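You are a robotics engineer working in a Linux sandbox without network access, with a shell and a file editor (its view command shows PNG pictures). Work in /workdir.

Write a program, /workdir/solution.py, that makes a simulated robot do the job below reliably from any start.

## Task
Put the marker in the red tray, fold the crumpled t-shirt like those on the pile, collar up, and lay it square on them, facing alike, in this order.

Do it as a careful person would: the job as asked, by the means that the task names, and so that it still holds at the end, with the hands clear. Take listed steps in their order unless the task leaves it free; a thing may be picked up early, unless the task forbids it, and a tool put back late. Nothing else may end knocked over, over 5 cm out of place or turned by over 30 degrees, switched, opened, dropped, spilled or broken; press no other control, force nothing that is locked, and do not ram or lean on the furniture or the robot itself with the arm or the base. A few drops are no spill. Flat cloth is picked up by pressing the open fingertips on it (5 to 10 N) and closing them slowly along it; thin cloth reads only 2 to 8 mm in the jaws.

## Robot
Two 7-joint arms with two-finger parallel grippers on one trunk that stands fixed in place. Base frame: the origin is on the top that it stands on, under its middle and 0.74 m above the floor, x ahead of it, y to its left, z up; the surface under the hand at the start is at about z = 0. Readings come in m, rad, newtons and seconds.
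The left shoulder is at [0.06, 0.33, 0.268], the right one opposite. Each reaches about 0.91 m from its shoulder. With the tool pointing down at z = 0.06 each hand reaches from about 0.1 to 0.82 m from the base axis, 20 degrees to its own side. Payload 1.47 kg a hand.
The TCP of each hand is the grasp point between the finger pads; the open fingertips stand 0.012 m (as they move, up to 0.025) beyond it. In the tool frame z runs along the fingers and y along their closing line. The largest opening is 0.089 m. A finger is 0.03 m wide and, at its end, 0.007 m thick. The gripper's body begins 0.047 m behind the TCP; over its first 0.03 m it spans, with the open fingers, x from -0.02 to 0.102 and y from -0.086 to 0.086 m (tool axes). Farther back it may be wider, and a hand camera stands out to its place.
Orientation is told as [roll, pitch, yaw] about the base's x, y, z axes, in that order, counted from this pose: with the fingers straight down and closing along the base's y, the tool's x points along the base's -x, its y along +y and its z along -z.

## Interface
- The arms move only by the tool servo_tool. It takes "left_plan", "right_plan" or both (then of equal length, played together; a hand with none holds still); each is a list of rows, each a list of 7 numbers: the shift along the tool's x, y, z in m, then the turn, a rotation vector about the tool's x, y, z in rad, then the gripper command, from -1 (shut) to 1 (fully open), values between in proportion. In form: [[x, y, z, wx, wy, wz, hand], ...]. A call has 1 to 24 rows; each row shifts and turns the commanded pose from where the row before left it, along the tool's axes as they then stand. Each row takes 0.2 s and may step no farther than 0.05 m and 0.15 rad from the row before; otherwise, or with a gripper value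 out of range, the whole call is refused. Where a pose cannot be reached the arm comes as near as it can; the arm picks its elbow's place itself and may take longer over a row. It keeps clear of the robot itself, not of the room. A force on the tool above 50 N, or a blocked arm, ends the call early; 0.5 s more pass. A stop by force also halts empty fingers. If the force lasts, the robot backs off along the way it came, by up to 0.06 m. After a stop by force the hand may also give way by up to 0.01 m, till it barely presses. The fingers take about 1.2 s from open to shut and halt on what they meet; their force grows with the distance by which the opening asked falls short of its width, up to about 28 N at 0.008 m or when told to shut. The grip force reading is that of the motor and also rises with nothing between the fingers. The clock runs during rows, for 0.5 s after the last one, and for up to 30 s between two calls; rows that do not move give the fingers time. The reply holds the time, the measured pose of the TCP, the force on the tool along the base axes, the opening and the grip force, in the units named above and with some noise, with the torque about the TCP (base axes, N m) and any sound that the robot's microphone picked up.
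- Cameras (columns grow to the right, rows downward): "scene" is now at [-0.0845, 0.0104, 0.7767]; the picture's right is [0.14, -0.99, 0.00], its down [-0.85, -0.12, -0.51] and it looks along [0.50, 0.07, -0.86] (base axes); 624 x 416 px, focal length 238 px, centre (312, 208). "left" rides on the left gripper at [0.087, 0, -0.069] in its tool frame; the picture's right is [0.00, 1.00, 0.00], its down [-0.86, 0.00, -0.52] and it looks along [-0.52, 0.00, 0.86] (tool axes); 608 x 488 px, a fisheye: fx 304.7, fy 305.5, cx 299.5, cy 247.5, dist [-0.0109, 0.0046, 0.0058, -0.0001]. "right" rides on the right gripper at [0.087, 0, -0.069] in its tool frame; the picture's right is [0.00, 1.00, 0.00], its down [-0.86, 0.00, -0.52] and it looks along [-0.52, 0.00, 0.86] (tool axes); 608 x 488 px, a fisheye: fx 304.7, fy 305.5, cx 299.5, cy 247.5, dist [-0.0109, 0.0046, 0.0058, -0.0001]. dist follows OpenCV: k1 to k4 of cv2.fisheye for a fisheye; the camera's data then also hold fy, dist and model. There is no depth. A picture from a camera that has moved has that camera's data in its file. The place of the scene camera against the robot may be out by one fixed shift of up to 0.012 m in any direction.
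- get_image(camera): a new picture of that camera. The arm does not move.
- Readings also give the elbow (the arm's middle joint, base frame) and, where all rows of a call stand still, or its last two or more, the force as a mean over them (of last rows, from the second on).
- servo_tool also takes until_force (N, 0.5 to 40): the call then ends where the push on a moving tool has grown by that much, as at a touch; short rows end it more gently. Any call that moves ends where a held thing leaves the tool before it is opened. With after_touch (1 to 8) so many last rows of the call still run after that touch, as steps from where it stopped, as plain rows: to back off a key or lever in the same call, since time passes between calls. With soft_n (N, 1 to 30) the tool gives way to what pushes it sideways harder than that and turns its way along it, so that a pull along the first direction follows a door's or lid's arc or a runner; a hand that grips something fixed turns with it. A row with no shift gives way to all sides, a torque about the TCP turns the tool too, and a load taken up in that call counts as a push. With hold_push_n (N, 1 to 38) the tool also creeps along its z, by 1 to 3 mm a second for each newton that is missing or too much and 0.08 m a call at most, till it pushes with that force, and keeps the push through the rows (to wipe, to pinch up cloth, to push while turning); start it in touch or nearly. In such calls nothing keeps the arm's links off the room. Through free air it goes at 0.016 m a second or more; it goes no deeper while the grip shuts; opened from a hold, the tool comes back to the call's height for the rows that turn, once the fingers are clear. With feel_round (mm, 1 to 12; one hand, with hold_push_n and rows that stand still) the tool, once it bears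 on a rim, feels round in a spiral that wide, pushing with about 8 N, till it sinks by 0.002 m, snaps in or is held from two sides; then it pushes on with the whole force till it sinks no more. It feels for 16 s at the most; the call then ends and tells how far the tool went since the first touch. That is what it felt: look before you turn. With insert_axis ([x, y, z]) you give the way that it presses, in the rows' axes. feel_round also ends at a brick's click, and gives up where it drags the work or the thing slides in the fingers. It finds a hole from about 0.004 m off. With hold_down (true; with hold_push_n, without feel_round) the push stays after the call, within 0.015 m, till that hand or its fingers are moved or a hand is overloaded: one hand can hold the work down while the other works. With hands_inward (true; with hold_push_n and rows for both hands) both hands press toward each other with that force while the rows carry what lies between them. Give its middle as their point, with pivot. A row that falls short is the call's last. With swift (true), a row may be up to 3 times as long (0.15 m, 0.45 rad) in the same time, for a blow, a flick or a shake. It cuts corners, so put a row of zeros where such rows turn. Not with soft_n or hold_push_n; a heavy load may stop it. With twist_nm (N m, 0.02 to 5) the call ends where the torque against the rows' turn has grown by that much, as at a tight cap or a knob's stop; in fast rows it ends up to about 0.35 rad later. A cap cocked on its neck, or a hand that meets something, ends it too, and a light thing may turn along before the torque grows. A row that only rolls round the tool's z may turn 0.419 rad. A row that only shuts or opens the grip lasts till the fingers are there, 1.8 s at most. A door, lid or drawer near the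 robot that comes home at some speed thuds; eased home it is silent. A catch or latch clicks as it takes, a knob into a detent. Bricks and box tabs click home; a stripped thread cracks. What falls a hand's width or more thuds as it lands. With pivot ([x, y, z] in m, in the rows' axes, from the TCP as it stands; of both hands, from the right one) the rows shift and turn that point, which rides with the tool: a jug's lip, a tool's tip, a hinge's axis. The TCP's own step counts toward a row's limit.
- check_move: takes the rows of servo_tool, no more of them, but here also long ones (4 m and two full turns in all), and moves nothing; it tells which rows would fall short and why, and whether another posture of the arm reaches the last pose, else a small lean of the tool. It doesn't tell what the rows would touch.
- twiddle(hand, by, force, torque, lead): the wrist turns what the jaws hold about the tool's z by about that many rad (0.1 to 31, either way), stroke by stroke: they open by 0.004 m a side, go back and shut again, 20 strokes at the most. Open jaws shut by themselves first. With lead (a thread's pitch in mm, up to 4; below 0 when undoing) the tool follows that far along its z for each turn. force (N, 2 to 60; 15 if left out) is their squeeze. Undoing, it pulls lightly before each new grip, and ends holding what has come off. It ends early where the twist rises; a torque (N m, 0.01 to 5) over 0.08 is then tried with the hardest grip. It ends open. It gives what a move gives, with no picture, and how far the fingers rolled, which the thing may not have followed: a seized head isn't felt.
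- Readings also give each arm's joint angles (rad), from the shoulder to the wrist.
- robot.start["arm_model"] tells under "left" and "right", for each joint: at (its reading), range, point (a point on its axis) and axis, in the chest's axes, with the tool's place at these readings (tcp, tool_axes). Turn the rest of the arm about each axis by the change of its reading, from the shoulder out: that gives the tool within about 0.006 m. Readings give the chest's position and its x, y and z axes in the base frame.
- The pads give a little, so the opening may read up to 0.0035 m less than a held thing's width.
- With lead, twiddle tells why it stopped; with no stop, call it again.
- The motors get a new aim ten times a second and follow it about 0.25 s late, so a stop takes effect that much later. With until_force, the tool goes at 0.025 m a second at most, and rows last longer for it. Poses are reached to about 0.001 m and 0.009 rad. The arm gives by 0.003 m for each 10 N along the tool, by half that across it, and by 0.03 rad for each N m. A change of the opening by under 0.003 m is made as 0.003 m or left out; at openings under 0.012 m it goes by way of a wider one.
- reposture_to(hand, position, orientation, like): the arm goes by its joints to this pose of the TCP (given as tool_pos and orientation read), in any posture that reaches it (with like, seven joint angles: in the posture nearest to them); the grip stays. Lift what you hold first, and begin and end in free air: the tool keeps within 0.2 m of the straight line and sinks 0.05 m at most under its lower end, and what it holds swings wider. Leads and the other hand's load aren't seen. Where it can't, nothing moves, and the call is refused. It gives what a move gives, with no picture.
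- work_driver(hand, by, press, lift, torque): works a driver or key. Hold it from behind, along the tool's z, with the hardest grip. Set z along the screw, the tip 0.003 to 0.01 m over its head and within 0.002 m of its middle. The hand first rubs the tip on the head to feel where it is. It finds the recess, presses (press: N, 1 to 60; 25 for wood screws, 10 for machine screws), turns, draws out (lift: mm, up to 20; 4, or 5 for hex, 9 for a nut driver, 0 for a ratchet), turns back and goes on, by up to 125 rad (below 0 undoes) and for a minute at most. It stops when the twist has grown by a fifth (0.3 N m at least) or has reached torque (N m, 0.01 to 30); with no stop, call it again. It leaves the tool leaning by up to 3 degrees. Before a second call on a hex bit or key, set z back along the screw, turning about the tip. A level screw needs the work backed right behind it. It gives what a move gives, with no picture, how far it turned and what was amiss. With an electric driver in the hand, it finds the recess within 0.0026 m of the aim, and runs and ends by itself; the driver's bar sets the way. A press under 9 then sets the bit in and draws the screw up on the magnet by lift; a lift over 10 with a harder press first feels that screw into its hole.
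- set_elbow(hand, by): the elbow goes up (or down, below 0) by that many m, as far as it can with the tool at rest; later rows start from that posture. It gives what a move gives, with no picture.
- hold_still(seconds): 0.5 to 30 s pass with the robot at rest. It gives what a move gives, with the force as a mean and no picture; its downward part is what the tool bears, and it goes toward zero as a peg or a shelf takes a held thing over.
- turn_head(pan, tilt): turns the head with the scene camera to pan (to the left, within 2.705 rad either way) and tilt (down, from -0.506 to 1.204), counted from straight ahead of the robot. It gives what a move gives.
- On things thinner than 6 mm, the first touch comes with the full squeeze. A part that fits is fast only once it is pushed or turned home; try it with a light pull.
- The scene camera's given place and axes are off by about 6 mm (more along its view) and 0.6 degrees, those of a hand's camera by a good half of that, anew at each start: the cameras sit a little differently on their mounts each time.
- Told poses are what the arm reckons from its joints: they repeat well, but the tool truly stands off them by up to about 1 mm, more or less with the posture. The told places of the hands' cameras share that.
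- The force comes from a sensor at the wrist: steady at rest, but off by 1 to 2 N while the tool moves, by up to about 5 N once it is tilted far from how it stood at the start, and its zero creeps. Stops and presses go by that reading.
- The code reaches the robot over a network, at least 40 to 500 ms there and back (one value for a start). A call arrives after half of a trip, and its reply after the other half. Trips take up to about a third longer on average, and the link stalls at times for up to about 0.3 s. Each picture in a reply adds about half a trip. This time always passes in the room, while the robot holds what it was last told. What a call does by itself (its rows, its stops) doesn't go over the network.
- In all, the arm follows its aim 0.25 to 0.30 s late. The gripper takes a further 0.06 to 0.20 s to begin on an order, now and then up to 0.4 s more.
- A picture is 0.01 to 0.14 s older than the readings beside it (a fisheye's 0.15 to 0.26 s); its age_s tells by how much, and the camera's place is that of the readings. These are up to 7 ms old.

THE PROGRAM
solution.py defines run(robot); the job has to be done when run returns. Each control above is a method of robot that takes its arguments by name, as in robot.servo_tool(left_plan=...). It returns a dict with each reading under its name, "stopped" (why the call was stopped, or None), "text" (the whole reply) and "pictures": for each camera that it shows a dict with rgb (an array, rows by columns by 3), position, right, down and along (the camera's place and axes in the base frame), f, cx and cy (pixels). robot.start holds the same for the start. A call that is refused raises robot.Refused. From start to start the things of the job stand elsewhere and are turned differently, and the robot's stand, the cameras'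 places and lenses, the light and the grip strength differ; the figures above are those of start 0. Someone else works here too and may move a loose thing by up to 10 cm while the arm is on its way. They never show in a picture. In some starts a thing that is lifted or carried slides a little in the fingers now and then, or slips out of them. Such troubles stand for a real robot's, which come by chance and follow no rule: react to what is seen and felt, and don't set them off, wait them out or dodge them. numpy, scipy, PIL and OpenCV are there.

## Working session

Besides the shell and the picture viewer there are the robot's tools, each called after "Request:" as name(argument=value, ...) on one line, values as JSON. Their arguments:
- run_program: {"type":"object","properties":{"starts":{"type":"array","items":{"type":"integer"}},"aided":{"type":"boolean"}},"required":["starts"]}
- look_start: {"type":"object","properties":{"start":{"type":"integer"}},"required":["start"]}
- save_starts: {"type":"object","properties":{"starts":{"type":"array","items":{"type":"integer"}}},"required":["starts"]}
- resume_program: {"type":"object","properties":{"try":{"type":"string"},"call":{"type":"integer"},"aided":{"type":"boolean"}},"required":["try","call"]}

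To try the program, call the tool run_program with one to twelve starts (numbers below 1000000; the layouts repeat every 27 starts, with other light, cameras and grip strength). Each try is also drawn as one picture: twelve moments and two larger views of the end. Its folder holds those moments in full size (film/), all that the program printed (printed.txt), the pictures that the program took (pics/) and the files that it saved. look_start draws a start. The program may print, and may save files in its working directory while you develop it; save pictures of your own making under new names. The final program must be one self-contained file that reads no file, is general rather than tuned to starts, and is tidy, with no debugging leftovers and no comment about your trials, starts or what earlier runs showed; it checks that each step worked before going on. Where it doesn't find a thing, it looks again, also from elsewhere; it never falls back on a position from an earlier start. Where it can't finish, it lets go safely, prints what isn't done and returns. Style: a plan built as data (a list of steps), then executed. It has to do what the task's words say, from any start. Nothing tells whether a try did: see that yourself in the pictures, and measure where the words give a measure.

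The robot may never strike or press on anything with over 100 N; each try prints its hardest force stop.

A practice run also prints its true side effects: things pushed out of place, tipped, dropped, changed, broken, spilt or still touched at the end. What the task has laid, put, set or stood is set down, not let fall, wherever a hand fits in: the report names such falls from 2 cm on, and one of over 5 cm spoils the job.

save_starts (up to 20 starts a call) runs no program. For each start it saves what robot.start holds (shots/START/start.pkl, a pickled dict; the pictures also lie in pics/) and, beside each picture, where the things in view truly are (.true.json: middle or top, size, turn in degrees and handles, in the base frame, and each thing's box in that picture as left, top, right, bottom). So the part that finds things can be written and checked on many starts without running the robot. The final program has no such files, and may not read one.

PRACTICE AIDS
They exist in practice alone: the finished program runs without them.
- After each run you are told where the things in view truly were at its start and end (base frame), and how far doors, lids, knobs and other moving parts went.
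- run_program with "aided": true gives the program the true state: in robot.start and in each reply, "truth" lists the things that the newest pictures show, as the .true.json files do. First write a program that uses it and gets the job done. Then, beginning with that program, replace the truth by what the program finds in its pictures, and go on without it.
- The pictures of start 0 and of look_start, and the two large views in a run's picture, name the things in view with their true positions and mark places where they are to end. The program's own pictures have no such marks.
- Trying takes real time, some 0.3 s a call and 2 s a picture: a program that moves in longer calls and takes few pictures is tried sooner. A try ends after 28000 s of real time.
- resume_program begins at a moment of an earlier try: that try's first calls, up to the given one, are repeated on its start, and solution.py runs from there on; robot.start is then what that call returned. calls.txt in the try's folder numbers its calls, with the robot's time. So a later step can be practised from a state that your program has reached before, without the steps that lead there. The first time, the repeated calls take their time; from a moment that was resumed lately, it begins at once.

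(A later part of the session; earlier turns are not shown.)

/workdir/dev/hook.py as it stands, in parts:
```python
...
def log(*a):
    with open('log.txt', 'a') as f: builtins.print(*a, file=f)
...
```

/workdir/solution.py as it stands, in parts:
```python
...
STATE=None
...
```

```bash
cd /workdir; cat > tools/lg.sh <<'E'
#!/bin/bash
# lg.sh run from_call
awk -v n=$2 '/^\[[0-9]+\]/{k=substr($1,2)+0} k>=n' runs/$1/log.txt | sed -E 's/^(STATE [0-9]+ [a-z_]+).*/\1/; s/stopped in row ([0-9]+) \(([a-z]+) hand\): the force on the tool changed.*/TOUCH/; s/servo_tool //; s/^ +/ /; s/, /,/g; s/ q \[[^]]*\]//' | awk '!(/TRUTH/ && $0==p){print} /TRUTH/{p=$0}' | cut -c1-190
E
chmod +x tools/lg.sh; tools/lg.sh 010_start14 22; ls runs/010_start14/*.png runs/010_start6/*.png | xargs -n1 basename | tr '\n' ' '
```

```text
[22] rows=9 t=38.6 real=55 
 r [0.2812,-0.027,0.0551] [0.0,0.0,133.0] F [0.1,0.2,0.2] w 0.04 E 0.108
[23] rows=2 t=40.8 real=67 TOUCH
 r [0.2815,-0.0265,0.0266] [0.0,0.0,133.0] F [-0.4,-0.4,2.6] w 0.04 E 0.1529
[24] rows=2 t=46.8 real=129 
 r [0.2826,-0.0259,0.027] [-0.0,0.0,133.0] F [0.2,0.8,5.3] w 0.0036 E 0.1529
STATE 24 take_hem
[25] rows=8 t=50.0 real=161 
 l [0.4855,0.1185,0.2242] [0.0,-0.0,150.0] F [-0.1,-0.5,0.2] w 0.0405 E 0.1129
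 r [0.1675,-0.083,0.1541] [12.0,5.0,133.0] F [1.1,0.3,-0.6] w 0.0032 E -0.0952
[26] pic c026_left 0.2
 TRUTH {'top_z': 0.15,'own_corners': [[0.464,-0.131,0.012],[0.353,0.047,0.001],[0.29,0.128,0.021],[0.166,-0.14,0.064]],'neck': [0.269,0.015,0.005]}
[27] rows=8 t=52.6 real=188 
 l [0.4502,-0.0836,0.0543] [0.0,0.0,144.0] F [-0.1,-0.2,-0.1] w 0.0405 E 0.194
[28] rows=2 t=54.7 real=210 TOUCH
 l [0.4509,-0.0837,0.0284] [0.0,0.0,144.0] F [0.5,-0.3,2.5] w 0.0405 E 0.201
[29] rows=2 t=57.0 real=246 
 l [0.4508,-0.0841,0.0298] [-0.0,0.0,144.0] F [-0.3,0.6,5.8] w 0.0064 E 0.2011
STATE 29 spread
[30] rows=23 t=62.2 real=328 
 l [0.5165,0.3809,0.5559] [11.0,1.0,-90.0] F [-0.2,-1.9,-0.9] w 0.0056 E 0.13
 r [0.5144,-0.164,0.5531] [-15.0,3.0,120.0] F [-0.5,2.1,-0.6] w 0.0032 E 0.127
[31] rows=9 t=64.6 real=376 
 l [0.6884,0.4756,0.4064] [16.0,4.0,-90.0] F [-0.7,-2.3,-0.7] w 0.0052 E 0.2351
 r [0.685,-0.0701,0.4027] [-22.0,-3.0,106.0] F [-0.9,2.2,0.1] w 0.0032 E 0.2329
PRINT tension 2.25 0.5394777777777777
[32] set_elbow rows=0 t=65.5 real=392 
 l [0.6886,0.4753,0.4052] [15.0,4.0,-90.0] F [0.0,-2.0,-0.7] w 0.0052 E 0.2351
[33] set_elbow rows=0 t=66.4 real=409 
 r [0.6849,-0.0707,0.4027] [-22.0,-3.0,106.0] F [-0.8,2.3,-0.3] w 0.0032 E 0.2329
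[34] pic c034_scene 0.05
 TRUTH {'top_z': 0.4,'own_corners': [[0.711,0.523,0.38],[0.708,0.512,-0.01],[0.668,0.011,-0.187],[0.734,-0.05,0.314]],'neck': [0.688,-0.101,0.175]}
[35] rows=16 t=70.4 real=476 
 l [0.384,0.487,0.102] [0.0,0.0,-90.0] F [0.7,-2.0,-0.1] w 0.0052 E 0.0542
 r [0.3119,-0.0492,0.0804] [-0.0,-0.0,95.0] F [0.7,2.1,-0.1] w 0.0028 E 0.081
[36] rows=5 t=72.0 real=503 
 l [0.2259,0.4941,0.1853] [-17.0,-17.0,-88.0] F [0.2,-1.7,0.4] w 0.0052 E -0.054
 r [0.1736,-0.0461,0.2045] [3.0,8.0,85.0] F [0.9,2.2,-0.5] w 0.0028 E -0.06
STATE 36 fold_near_side
[37] pic c037_right 0.158
 TRUTH {'top_z': 0.202,'own_corners': [[0.231,0.526,0.136],[0.521,0.515,0.008],[0.59,-0.029,-0.064],[0.216,-0.042,0.112]],'neck': [0.269,-0.108,0.015]}
[38] pic c038_scene 0.05
 TRUTH {'top_z': 0.203,'own_corners': [[0.231,0.526,0.136],[0.521,0.515,0.008],[0.593,-0.028,-0.063],[0.216,-0.042,0.113]],'neck': [0.27,-0.108,0.016]}
PRINT near side [ 0.2606 -0.1283] 85.79202415545136 1.0
PRINT drag {'left': array([0.3048,0.487 ]),'right': array([ 0.2398,-0.0494])} [array([0.2178,0.487 ,0.16  ]),array([ 0.1728,-0.0494, 0.18  ])]
[39] rows=9 t=75.2 real=553 
 l [0.2109,0.5043,0.0873] [-9.0,-10.0,-89.0] F [-0.2,-2.0,0.2] w 0.0052 E -0.0651
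 r [0.1658,-0.039,0.0565] [0.0,0.0,85.0] F [0.2,1.9,0.5] w 0.0028 E -0.0021
[40] pic c040_scene 0.048
 TRUTH {'top_z': 0.079,'own_corners': [[0.219,0.542,0.043],[0.52,0.514,0.007],[0.592,-0.033,-0.05],[0.171,-0.023,0.004]],'neck': [0.256,-0.105,0.002]}
[41] rows=1 t=76.8 real=577 
 l [0.2107,0.5041,0.0872] [-9.0,-10.0,-89.0] F [-0.1,-0.2,0.3] w 0.04 E -0.0651
 r [0.1657,-0.0404,0.0553] [0.0,0.0,85.0] F [0.1,0.6,0.4] w 0.0396 E -0.003
[42] rows=20 t=81.4 real=599 
 l [0.4008,0.4388,0.4482] [-0.0,2.0,180.0] F [-0.1,0.0,0.3] w 0.04 E -0.0029
 r [0.3791,-0.0299,0.4445] [0.0,3.0,-180.0] F [-0.1,0.3,0.2] w 0.04 E 0.0691
STATE 42 fold_far_side
[43] pic c043_left 0.18
 TRUTH {'top_z': 0.073,'own_corners': [[0.211,0.515,0.045],[0.516,0.512,0.008],[0.589,-0.033,-0.055],[0.18,-0.033,0.005]],'neck': [0.264,-0.116,0.002]}
[44] pic c044_right 0.173
PRINT far side [ 0.2722 -0.1419] 88.16527709704803 0.9759036144578314 [0.1491 0.1017] [0.27   0.2485]
[45] rows=14 t=85.6 real=608 
 l [0.5253,0.4863,0.0722] [-0.0,0.0,-92.0] F [0.0,-0.6,0.3] w 0.04 E 0.2079
 r [0.5448,-0.0056,0.0697] [0.0,0.0,88.0] F [0.1,0.0,0.0] w 0.04 E 0.2457
[46] rows=3 t=88.4 real=622 TOUCH
 l [0.5254,0.4861,0.0266] [-0.0,0.0,-92.0] F [0.4,-0.4,1.8] w 0.04 E 0.2351
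[47] rows=3 t=91.3 real=650 TOUCH
 r [0.5456,-0.005,0.026] [0.0,0.0,88.0] F [0.4,0.5,2.1] w 0.04 E 0.2611
[48] rows=2 t=97.1 real=724 
 l [0.5254,0.4866,0.0272] [-0.0,0.0,-92.0] F [-1.4,-0.6,4.4] w 0.0024 E 0.2351
 r [0.5455,-0.0053,0.0264] [0.0,0.0,88.0] F [0.0,0.4,3.5] w 0.0036 E 0.2611
[49] rows=13 t=100.3 real=759 
 l [0.402,0.4892,0.0852] [-0.0,0.0,-92.0] F [0.1,-0.3,0.3] w 0.0024 E 0.0882
 r [0.3079,0.0016,0.0548] [-0.0,0.0,88.0] F [0.3,0.4,0.3] w 0.0036 E 0.129
[50] pic c050_scene 0.024
 TRUTH {'top_z': 0.077,'own_corners': [[0.222,0.515,0.045],[0.402,0.51,0.068],[0.364,-0.044,0.011],[0.187,-0.031,0.005]],'neck': [0.273,-0.115,0.002]}
[51] rows=1 t=102.1 real=775 
 l [0.4024,0.4898,0.0851] [-0.0,-0.0,-92.0] F [0.1,-0.1,0.1] w 0.0396 E 0.0891
 r [0.3082,0.0014,0.055] [-0.0,0.0,88.0] F [0.1,0.2,0.3] w 0.0396 E 0.129
[52] rows=17 t=106.1 real=787 
 l [0.3992,0.4404,0.4451] [-0.0,2.0,180.0] F [-0.2,0.1,0.3] w 0.0396 E -0.005
 r [0.3779,-0.0298,0.4436] [0.0,3.0,-180.0] F [-0.1,0.0,0.2] w 0.0396 E 0.072
STATE 52 lift_shoulders
[53] pic c053_left 0.19
 TRUTH {'top_z': 0.072,'own_corners': [[0.222,0.515,0.045],[0.383,0.514,0.045],[0.364,-0.044,0.01],[0.187,-0.031,0.005]],'neck': [0.273,-0.115,0.002]}
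[54] pic c054_right 0.183
PRINT strip [ 0.2639 -0.1417] 84.0049889863085 [0.2812 0.2522] {'left': array([ 0.3811,-0.1037]),'right': array([ 0.1587,-0.0653])}
[55] rows=17 t=110.9 real=800 
 l [0.3813,-0.1035,0.0602] [-0.0,0.0,174.0] F [-0.3,0.0,-0.4] w 0.0396 E 0.1561
 r [0.1575,-0.0663,0.0601] [0.0,-0.0,174.0] F [0.3,-0.1,0.4] w 0.0396 E -0.0011
[56] rows=3 t=113.2 real=818 TOUCH
 l [0.3821,-0.1039,0.0286] [-0.0,0.0,174.0] F [0.0,-0.4,2.4] w 0.0396 E 0.165
[57] rows=3 t=115.5 real=842 TOUCH
 r [0.1581,-0.0657,0.0295] [0.0,-0.0,174.0] F [-0.4,-0.6,2.7] w 0.0396 E 0.0321
[58] rows=2 t=117.5 real=870 
 l [0.382,-0.1045,0.0295] [-0.0,0.0,174.0] F [-0.7,0.1,4.6] w 0.006 E 0.164
 r [0.1579,-0.0646,0.0304] [-0.0,-0.0,174.0] F [0.0,-0.3,7.0] w 0.0041 E 0.031
[59] rows=16 t=122.1 real=927 
 l [0.6711,-0.0116,0.3235] [18.0,5.0,-134.0] F [-0.6,-0.5,0.2] w 0.0056 E 0.226
 r [0.5198,-0.1736,0.3246] [0.0,0.0,-135.0] F [0.4,0.5,-0.4] w 0.0041 E 0.1139
STATE 59 fold_in_half
[60] pic c060_scene 0.038
 TRUTH {'top_z': 0.32,'own_corners': [[0.244,0.157,0.004],[0.343,0.255,0.007],[0.657,0.04,0.136],[0.534,-0.153,0.257]],'neck': [0.617,-0.102,0.299]}
[61] pic c061_left 0.183
[62] pic c062_right 0.176
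PRINT hem [0.3068 0.2118] 132.69197822864658 1.0
[63] rows=19 t=128.1 real=1003 
 l [0.3887,0.2874,0.0593] [0.0,0.0,-137.0] F [-0.6,-0.4,0.4] w 0.0056 E 0.0801
 r [0.2246,0.1349,0.0593] [0.0,-0.0,-137.0] F [0.4,0.2,0.7] w 0.0041 E 0.142
[64] pic c064_scene 0.03
 TRUTH {'top_z': 0.059,'own_corners': [[0.243,0.16,0.004],[0.341,0.255,0.004],[0.453,0.234,0.013],[0.266,0.135,0.029]],'neck': [0.324,0.205,0.04]}
[65] rows=1 t=129.7 real=1021 
 l [0.3888,0.2874,0.0593] [0.0,0.0,-137.0] F [-0.7,0.1,0.3] w 0.0396 E 0.0801
 r [0.2246,0.1349,0.0594] [0.0,-0.0,-137.0] F [-0.1,0.2,0.4] w 0.04 E 0.142
[66] rows=13 t=133.6 real=1043 
 l [0.3977,0.4401,0.4437] [-0.0,2.0,-180.0] F [0.2,-0.3,-0.3] w 0.0396 E -0.0049
 r [0.3776,-0.0301,0.4433] [0.0,3.0,-180.0] F [-0.1,-0.1,0.5] w 0.04 E 0.0719
[67] pic c067_left 0.199
 TRUTH {'top_z': 0.062,'own_corners': [[0.243,0.16,0.004],[0.341,0.255,0.004],[0.453,0.234,0.014],[0.27,0.136,0.039]],'neck': [0.279,0.248,0.002]}
[68] pic c068_right 0.169
STATE 68 end
c003_left.png c004_right.png c005_left.png c007_left.png c013_right.png c018_left.png c021_right.png c026_left.png c034_scene.png c037_right.png c038_scene.png c040_scene.png c043_left.png c044_right.png c050_scene.png c053_left.png c054_right.png c060_scene.png c061_left.png c062_right.png c064_scene.png c067_left.png c068_right.png film.png c003_left.png c004_right.png c005_left.png c007_left.png c013_right.png c018_left.png c021_right.png c026_left.png c034_scene.png c037_right.png c038_scene.png c040_scene.png c043_left.png c044_right.png c050_scene.png c053_left.png c054_right.png film.png 
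```

View /workdir/runs/010_start14/film.png

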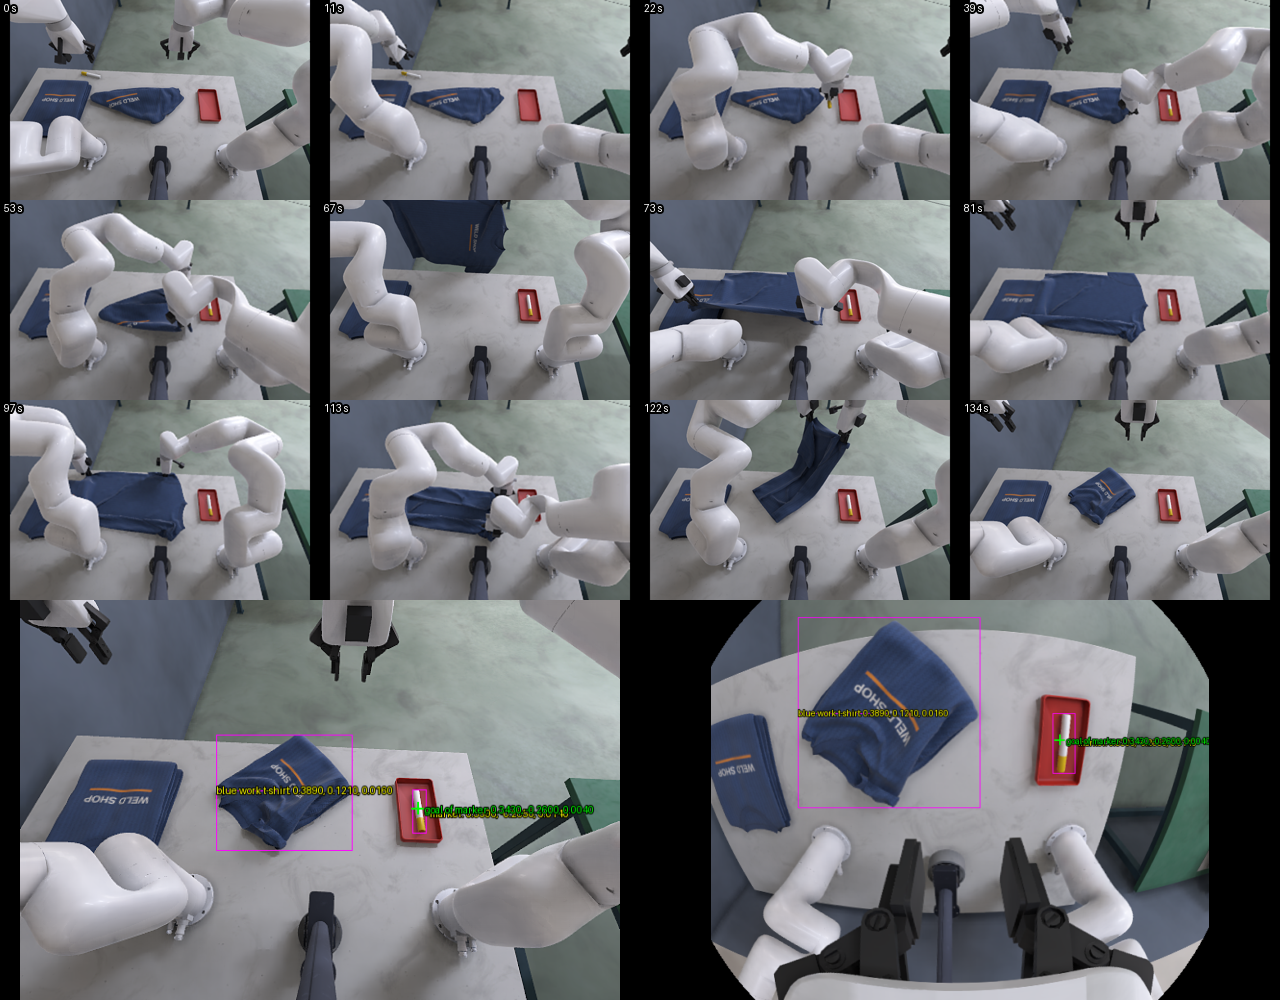

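```bash
cd /workdir && ls && wc -l src/* dev/* tools/* && cat src/a_head.py src/b_see.py
```

```text
dev
pics
runs
shots
solution.py
src
start0
tools
v
   29 src/a_head.py
  311 src/b_see.py
  160 src/c_move.py
  297 src/d_job.py
   15 dev/e1.py
   11 dev/e2.py
   12 dev/e3.py
   13 dev/e4.py
   59 dev/hook.py
  155 dev/lib.py
    5 dev/v1.py
   12 tools/build.py
    2 tools/canned.py
    3 tools/lg.sh
   69 tools/mock.py
   15 tools/mont.py
    6 tools/o.py
   13 tools/reach.py
   26 tools/t2.py
   30 tools/tperc.py
   37 tools/vis.py
 1280 total
"""Put the marker in the tray, fold the t-shirt and lay it on the pile.

Everything is in the robot's base frame; lengths are in metres, headings in degrees.
"""
import math

import cv2
import numpy as np
from scipy import ndimage, optimize
from scipy.spatial.transform import Rotation


class Trouble(Exception):
    """A step did not do what it should."""


def unit(heading):
    return np.array([math.cos(math.radians(heading)), math.sin(math.radians(heading))])


def heading_of(v):
    return math.degrees(math.atan2(v[1], v[0]))


def nearest_turn(angle, to, period=360.0):
    """The angle, give or take whole periods, that is nearest to `to`."""
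    return to + (angle - to + period / 2) % period - period / 2


# ---------------------------------------------------------------- seeing

CELL = 0.002
GRID_X = np.arange(-0.10, 0.76, CELL)
GRID_Y = np.arange(-0.50, 0.92, CELL)
GRID = np.stack(np.meshgrid(GRID_X, GRID_Y, indexing="ij"), axis=-1)
MAST = (GRID[..., 0] < 0.07) & (np.abs(GRID[..., 1]) < 0.25)


def project(picture, points):
    """Pixel (column, row) of points in the base frame."""
    d = points - picture["position"]
    x, y, z = d @ picture["right"], d @ picture["down"], d @ picture["along"]
    if picture.get("model") == "fisheye":
        r = np.hypot(x, y) + 1e-9
        t = np.arctan2(r, z)
        scale = t * np.polyval([*picture["dist"][::-1], 1.0], t * t) / r
    else:
        scale = 1.0 / np.maximum(z, 1e-6)
    return (picture["cx"] + picture["f"] * scale * x,
            picture["cy"] + picture.get("fy", picture["f"]) * scale * y)


def disc(radius):
    n = 2 * int(round(radius / CELL)) + 1
    return cv2.getStructuringElement(cv2.MORPH_ELLIPSE, (n, n))


def morph(mask, operation, radius):
    return cv2.morphologyEx(mask.astype(np.uint8), operation, disc(radius)) > 0


def blobs(mask, least_area):
    """Connected parts of a mask, the largest first."""
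    count, labels, stats, _ = cv2.connectedComponentsWithStats(mask.astype(np.uint8))
    order = sorted(range(1, count), key=lambda i: -stats[i, cv2.CC_STAT_AREA])
    return [labels == i for i in order if stats[i, cv2.CC_STAT_AREA] * CELL ** 2 >= least_area]


def sample(image, points):
    """Values of a map of the table at (x, y) points."""
    cells = (np.asarray(points) - GRID[0, 0]) / CELL
    return ndimage.map_coordinates(image, np.moveaxis(cells, -1, 0), output=float, order=1, mode="nearest")


def outline(mask):
    """The outer boundary of a mask's largest part, as (x, y) points."""
    found = cv2.findContours(mask.astype(np.uint8), cv2.RETR_EXTERNAL, cv2.CHAIN_APPROX_NONE)[0]
    return max(found, key=cv2.contourArea)[:, 0, ::-1] * CELL + GRID[0, 0]


def long_axis(points):
    """Middle, heading, length and width of an elongated patch of points."""
    middle = points.mean(axis=0)
    spread, axes = np.linalg.eigh(np.cov((points - middle).T))
    return middle, heading_of(axes[:, 1]), *np.sqrt(12 * spread[::-1])


class Box:
    """A rectangle on the table; its length lies along `heading`."""

    def __init__(self, middle, heading, length=0.0, width=0.0):
        self.middle, self.heading = np.array(middle, float), heading
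        self.length, self.width = length, width
        self.along, self.across = unit(heading), unit(heading + 90)

    @classmethod
    def around(cls, points, near=0.0):
        """The smallest box round the points, with its length within 45 degrees of `near`."""
        angle = cv2.minAreaRect((points * 1000).astype(np.float32))[2]
        frame = cls((0, 0), nearest_turn(angle, near, 90))
        local = frame.local(points)
        low, high = local.min(axis=0), local.max(axis=0)
        return cls(frame.at(*(low + high) / 2), frame.heading, *(high - low))

    def at(self, along, across):
        return self.middle + along * self.along + across * self.across

    def local(self, points):
        return (np.asarray(points) - self.middle) @ np.array([self.along, self.across]).T

    def covers(self, points, margin=0.0):
        return np.all(np.abs(self.local(points)) <= np.array([self.length, self.width]) / 2 + margin, axis=-1)


class View:
    """A picture redrawn as a map of the level plane at `height`, with the table's colour taken out."""

    def __init__(self, picture, height=0.0):
        self.picture, self.height = picture, height
        rgb = np.asarray(picture["rgb"], np.float32)
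        column, row = project(picture, np.dstack([GRID, np.full(GRID.shape[:2], height)]))
        self.seen = (column > 1) & (column < rgb.shape[1] - 2) & (row > 1) & (row < rgb.shape[0] - 2)
        if picture.get("model") == "fisheye":
            self.seen &= (np.hypot(column - picture["cx"], row - picture["cy"]) < 325) & (row < 420)
        flat = cv2.remap(rgb, column.astype(np.float32), row.astype(np.float32), cv2.INTER_LINEAR)
        self.rgb = cv2.GaussianBlur(flat, (0, 0), 0.6) / self.white(rgb) + 1e-3
        red, green, blue = np.moveaxis(self.rgb, -1, 0)
        self.grey = self.rgb.mean(axis=-1)
        fingers = (self.grey < 0.3) & (blue < 1.2 * red) & (red < 1.4 * green) & (row > 240)
        self.seen &= ~morph(morph(fingers, cv2.MORPH_OPEN, 0.004), cv2.MORPH_DILATE, 0.006)
        self.blue = self.seen & (blue > 1.33 * red) & (blue > 1.15 * green) & (blue > 0.08)
        self.red = self.seen & (red > 1.7 * green) & (red > 1.7 * blue) & (green < 1.25 * blue) & (red > 0.2)
        warm = self.seen & (red > 1.35 * blue) & (green > 1.15 * blue) & (red > 0.3)
        self.yellow = warm & (green > 0.74 * red) & (green > 1.6 * blue)
        self.orange = warm & (green < 0.78 * red) & ~self.red

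    @staticmethod
    def white(rgb):
        """The colour of the bright, nearly grey things in a picture: the table and the arms."""
        pixels = rgb[::4, ::4].reshape(-1, 3)
        pixels = pixels[(pixels.min(axis=1) > 0.72 * pixels.max(axis=1)) & (pixels.min(axis=1) > 40)]
        if len(pixels) < 100:
            return np.full(3, 180.0, np.float32)
        light = pixels.sum(axis=1)
        return np.median(pixels[light >= np.percentile(light, 60)], axis=0)

    def cloth(self, edge):
        """Where cloth lies this side of the table's far edge, print included."""
        mask = morph(self.blue & (GRID[..., 0] < edge) & ~MAST, cv2.MORPH_OPEN, CELL)
        printed = morph(mask, cv2.MORPH_CLOSE, 0.02) & morph(self.orange, cv2.MORPH_DILATE, 0.07)
        return ndimage.binary_fill_holes(mask | printed)


def find_table_edge(view):
    """The x of the table's far edge: the farthest straight step from a bright top down to the floor."""
    neutral = view.rgb.min(axis=-1)
    step = np.zeros_like(neutral)
    step[3:-3] = neutral[:-6] - neutral[6:]
    bright = np.roll(neutral, 3, axis=0) > 0.6
    usable = morph(view.seen, cv2.MORPH_ERODE, 0.01) & (np.abs(GRID[..., 1] - 0.2) < 0.5)
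    votes = (np.clip(step, 0, 0.3) * (bright & usable)).sum(axis=1) * (GRID_X > 0.3)
    votes = ndimage.uniform_filter1d(votes, 3)
    if votes.max() * CELL < 0.03:
        return None
    peak = np.flatnonzero(votes > 0.6 * votes.max())[-1]
    near = slice(peak - 8, peak + 4)
    return float(np.average(GRID_X[near], weights=votes[near] ** 2))


MARKER_LENGTH, MARKER_RADIUS, MARKER_CAP = 0.13, 0.01, 0.038


def find_marker(picture):
    """The marker as a Box: its yellow cap, and the way in which a barrel leads off from that."""
    view = View(picture, MARKER_RADIUS)
    for cap in blobs(morph(view.yellow, cv2.MORPH_OPEN, CELL), 2.5e-4):
        middle, axis, length, width = long_axis(GRID[cap])
        if not (length < 0.06 and 0.012 < width < 0.035):
            continue
        light = np.minimum(view.rgb[..., 2], 1.3)
        best = None
        for heading in np.concatenate([axis + np.arange(-30, 31), axis + np.arange(150, 211)]):
            frame = Box(middle, heading)
            along, across = np.meshgrid(np.arange(0.026, 0.104, 0.003), np.arange(-0.015, 0.0151, 0.0015))
            strip = sample(light, frame.at(along[..., None], across[..., None]))
            slope = np.median(np.diff(strip, axis=0), axis=1)
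            barrel = np.percentile(strip[7:14], 20)
            score = np.abs(slope).sum() * min(barrel, 0.7) ** 2
            if best is None or score > best[0]:
                best = score, frame
        frame = best[1]
        return Box(frame.at((MARKER_LENGTH - MARKER_CAP) / 2, 0), frame.heading, MARKER_LENGTH, 2 * MARKER_RADIUS)
    return None


TRAY_RIM = 0.025


def find_tray(picture):
    view = View(picture, 0.8 * TRAY_RIM)
    for part in blobs(morph(view.red, cv2.MORPH_CLOSE, 0.006), 0.008):
        if (morph(part, cv2.MORPH_DILATE, 0.004) & ~view.seen).any():
            continue
        points = cv2.convexHull(GRID[part].astype(np.float32))[:, 0]
        return Box.around(points, long_axis(GRID[part])[1])
    return None


def find_prints(view):
    """Each chest print as a Box at its orange bar, heading from the collar toward the hem."""
    prints = []
    letters = view.seen & (view.rgb.min(axis=-1) > 0.45) & ~view.orange
    letters &= morph(view.blue, cv2.MORPH_CLOSE, 0.014)
    for bar in blobs(morph(view.orange & morph(view.blue, cv2.MORPH_CLOSE, 0.02), cv2.MORPH_CLOSE, 0.004), 4e-4):
        middle, axis, length, width = long_axis(GRID[bar])
        if length < 0.07 or width > 0.03:
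            continue
        sides = [Box(middle + 0.03 * unit(axis + turn), axis + turn, 0.04, length) for turn in (90, -90)]
        collar_side = max(sides, key=lambda side: (letters & side.covers(GRID)).sum())
        prints.append(Box(middle, nearest_turn(collar_side.heading + 180, 0), width, length))
    return prints


PILE_HEIGHT = 0.04


def find_pile(picture, edge):
    """The pile as a Box heading from its collar toward its fold, and its print."""
    view = View(picture, 0.8 * PILE_HEIGHT)
    cloth = view.cloth(edge)
    for core in blobs(morph(cloth, cv2.MORPH_OPEN, 0.05), 0.07):
        marks = [mark for mark in find_prints(View(picture, PILE_HEIGHT)) if sample(core, [mark.middle])[0] > 0.5]
        if not marks:
            continue
        rough = Box.around(GRID[core], marks[0].heading)
        if core.sum() * CELL ** 2 < 0.85 * rough.length * rough.width:
            continue
        local = rough.local(GRID[cloth & rough.covers(GRID, 0.035)])
        ends = np.percentile(local[np.abs(local[:, 1]) < rough.width / 2 - 0.02, 0], [0.1, 99.7])
        middle = rough.at(ends.mean(), 0)
        pile = Box(middle, rough.heading, ends[1] - ends[0], rough.width)
        if not (pile.covers(GRID, 0.005) & ~view.seen).any():
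            return pile, marks[0]
    return None


def find_heap(picture, edge, pile):
    """The crumpled shirt: its mask and the print on it."""
    view = View(picture, 0.012)
    parts = blobs(view.cloth(edge) & ~pile.covers(GRID, 0.02), 0.02)
    marks = [mark for mark in find_prints(view) if parts and sample(parts[0], [mark.middle])[0] > 0.5]
    return (parts[0], marks[0]) if marks else None


def sleeve_grip(heap, mark, from_tip):
    """On the heap, the sleeve leads off sideways from the print. Gives a spot just inside its upper edge,
    that edge's heading toward the cuff, and the heading from the print toward the sleeve."""
    border = outline(heap)
    sideways = mark.local(border)[:, 1]
    out = mark.across * np.sign(sideways.max() + sideways.min())
    tip = border[np.argmax(border @ (out - 0.5 * mark.along))]
    ring = border[np.abs(np.linalg.norm(border - tip, axis=1) - from_tip) < CELL]
    on_edge = ring[np.argmin(ring @ mark.along)]
    heading = heading_of(tip - on_edge)
    inward = max(unit(heading + 90), unit(heading - 90), key=lambda v: v @ mark.along)
    return on_edge + 0.016 * inward, heading, heading_of(out)


def corner_grip(cloth, toward, inset=0.028):
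    """A spot just inside the corner of a mask that lies farthest along `toward`, and the way it points."""
    points = GRID[cloth]
    reach = points @ toward
    tip = points[reach > reach.max() - 0.006].mean(axis=0)
    heading = heading_of(tip - points[np.linalg.norm(points - tip, axis=1) < 0.06].mean(axis=0))
    return tip - inset * unit(heading), heading


# Half of a flat t-shirt's outline, from the collar to the hem: (down from the collar, out from the middle).
CUT = np.array([(0.0, 0.077), (0.012, 0.090), (0.048, 0.215), (0.138, 0.383), (0.282, 0.320),
                (0.265, 0.262), (0.675, 0.250)])
SHIRT_LENGTH = CUT[-1, 0]


def along_polyline(corners, spacing=0.008):
    return np.concatenate([np.linspace(a, b, max(2, int(np.linalg.norm(b - a) / spacing)), endpoint=False)
                           for a, b in zip(corners, corners[1:])])


class Silhouette:
    """The cloth seen in several pictures, and those parts of its border that lie against the bare table."""

    def __init__(self, pictures, edge, pile, height=0.004):
        views = [View(picture, height) for picture in pictures]
        nearness = [view.seen / np.linalg.norm(GRID - view.picture["position"][:2], axis=-1).clip(0.01)
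                    for view in views]
        best = np.argmax(nearness, axis=0)
        self.cloth = np.choose(best, [view.cloth(edge) for view in views])
        self.known = np.any([view.seen for view in views], axis=0) & (GRID[..., 0] < edge - 0.004) & ~MAST
        if pile is not None:
            self.known &= ~pile.covers(GRID, 0.025)
        self.cloth &= self.known
        bare = self.known & ~self.cloth
        self.depth = CELL * (ndimage.distance_transform_edt(~bare) - ndimage.distance_transform_edt(~self.cloth))

    def fit(self, model, guess):
        """Where an outline given in a Box's own axes lies; also the share of it that matches."""
        def placed(pose):
            return Box(pose[:2], pose[2]).at(model[:, :1], model[:, 1:])

        def misses(pose):
            points = placed(pose)
            return sample(self.depth, points) * sample(self.known, points)

        pose = np.array([*guess.middle, guess.heading])
        for scale in (0.02, 0.004):
            pose = optimize.least_squares(misses, pose, loss="soft_l1", f_scale=scale, x_scale=[0.01, 0.01, 2]).x
        visible = sample(self.known, placed(pose)) > 0.9
        match = np.mean(np.abs(misses(pose))[visible] < 0.012) if visible.sum() > 0.3 * len(model) else 0.0
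        return Box(pose[:2], pose[2]), match

    def border(self, frame, stations, side):
        """How far from the frame's axis the cloth ends on one side, at each station; NaN where it is not seen."""
        steps = np.arange(0, 0.45, CELL / 2)
        found = []
        for station in stations:
            ray = frame.at(station, side * steps[:, None])
            end = np.argmax(sample(self.cloth, ray) < 0.5)
            found.append(steps[end] if end > 0 and sample(self.known, ray[end + 3:end + 4]).all() else np.nan)
        return np.array(found)


def straight_line(stations, values):
    """A line through values that may have gaps and strays, as a function; None with too few of them."""
    good = np.isfinite(values)
    if good.sum() < 6:
        return None
    stations, values = stations[good], values[good]
    first, second = np.triu_indices(len(values), 3)
    slope = np.median((values[second] - values[first]) / (stations[second] - stations[first]))
    return np.poly1d([slope, np.median(values - slope * stations)])
```

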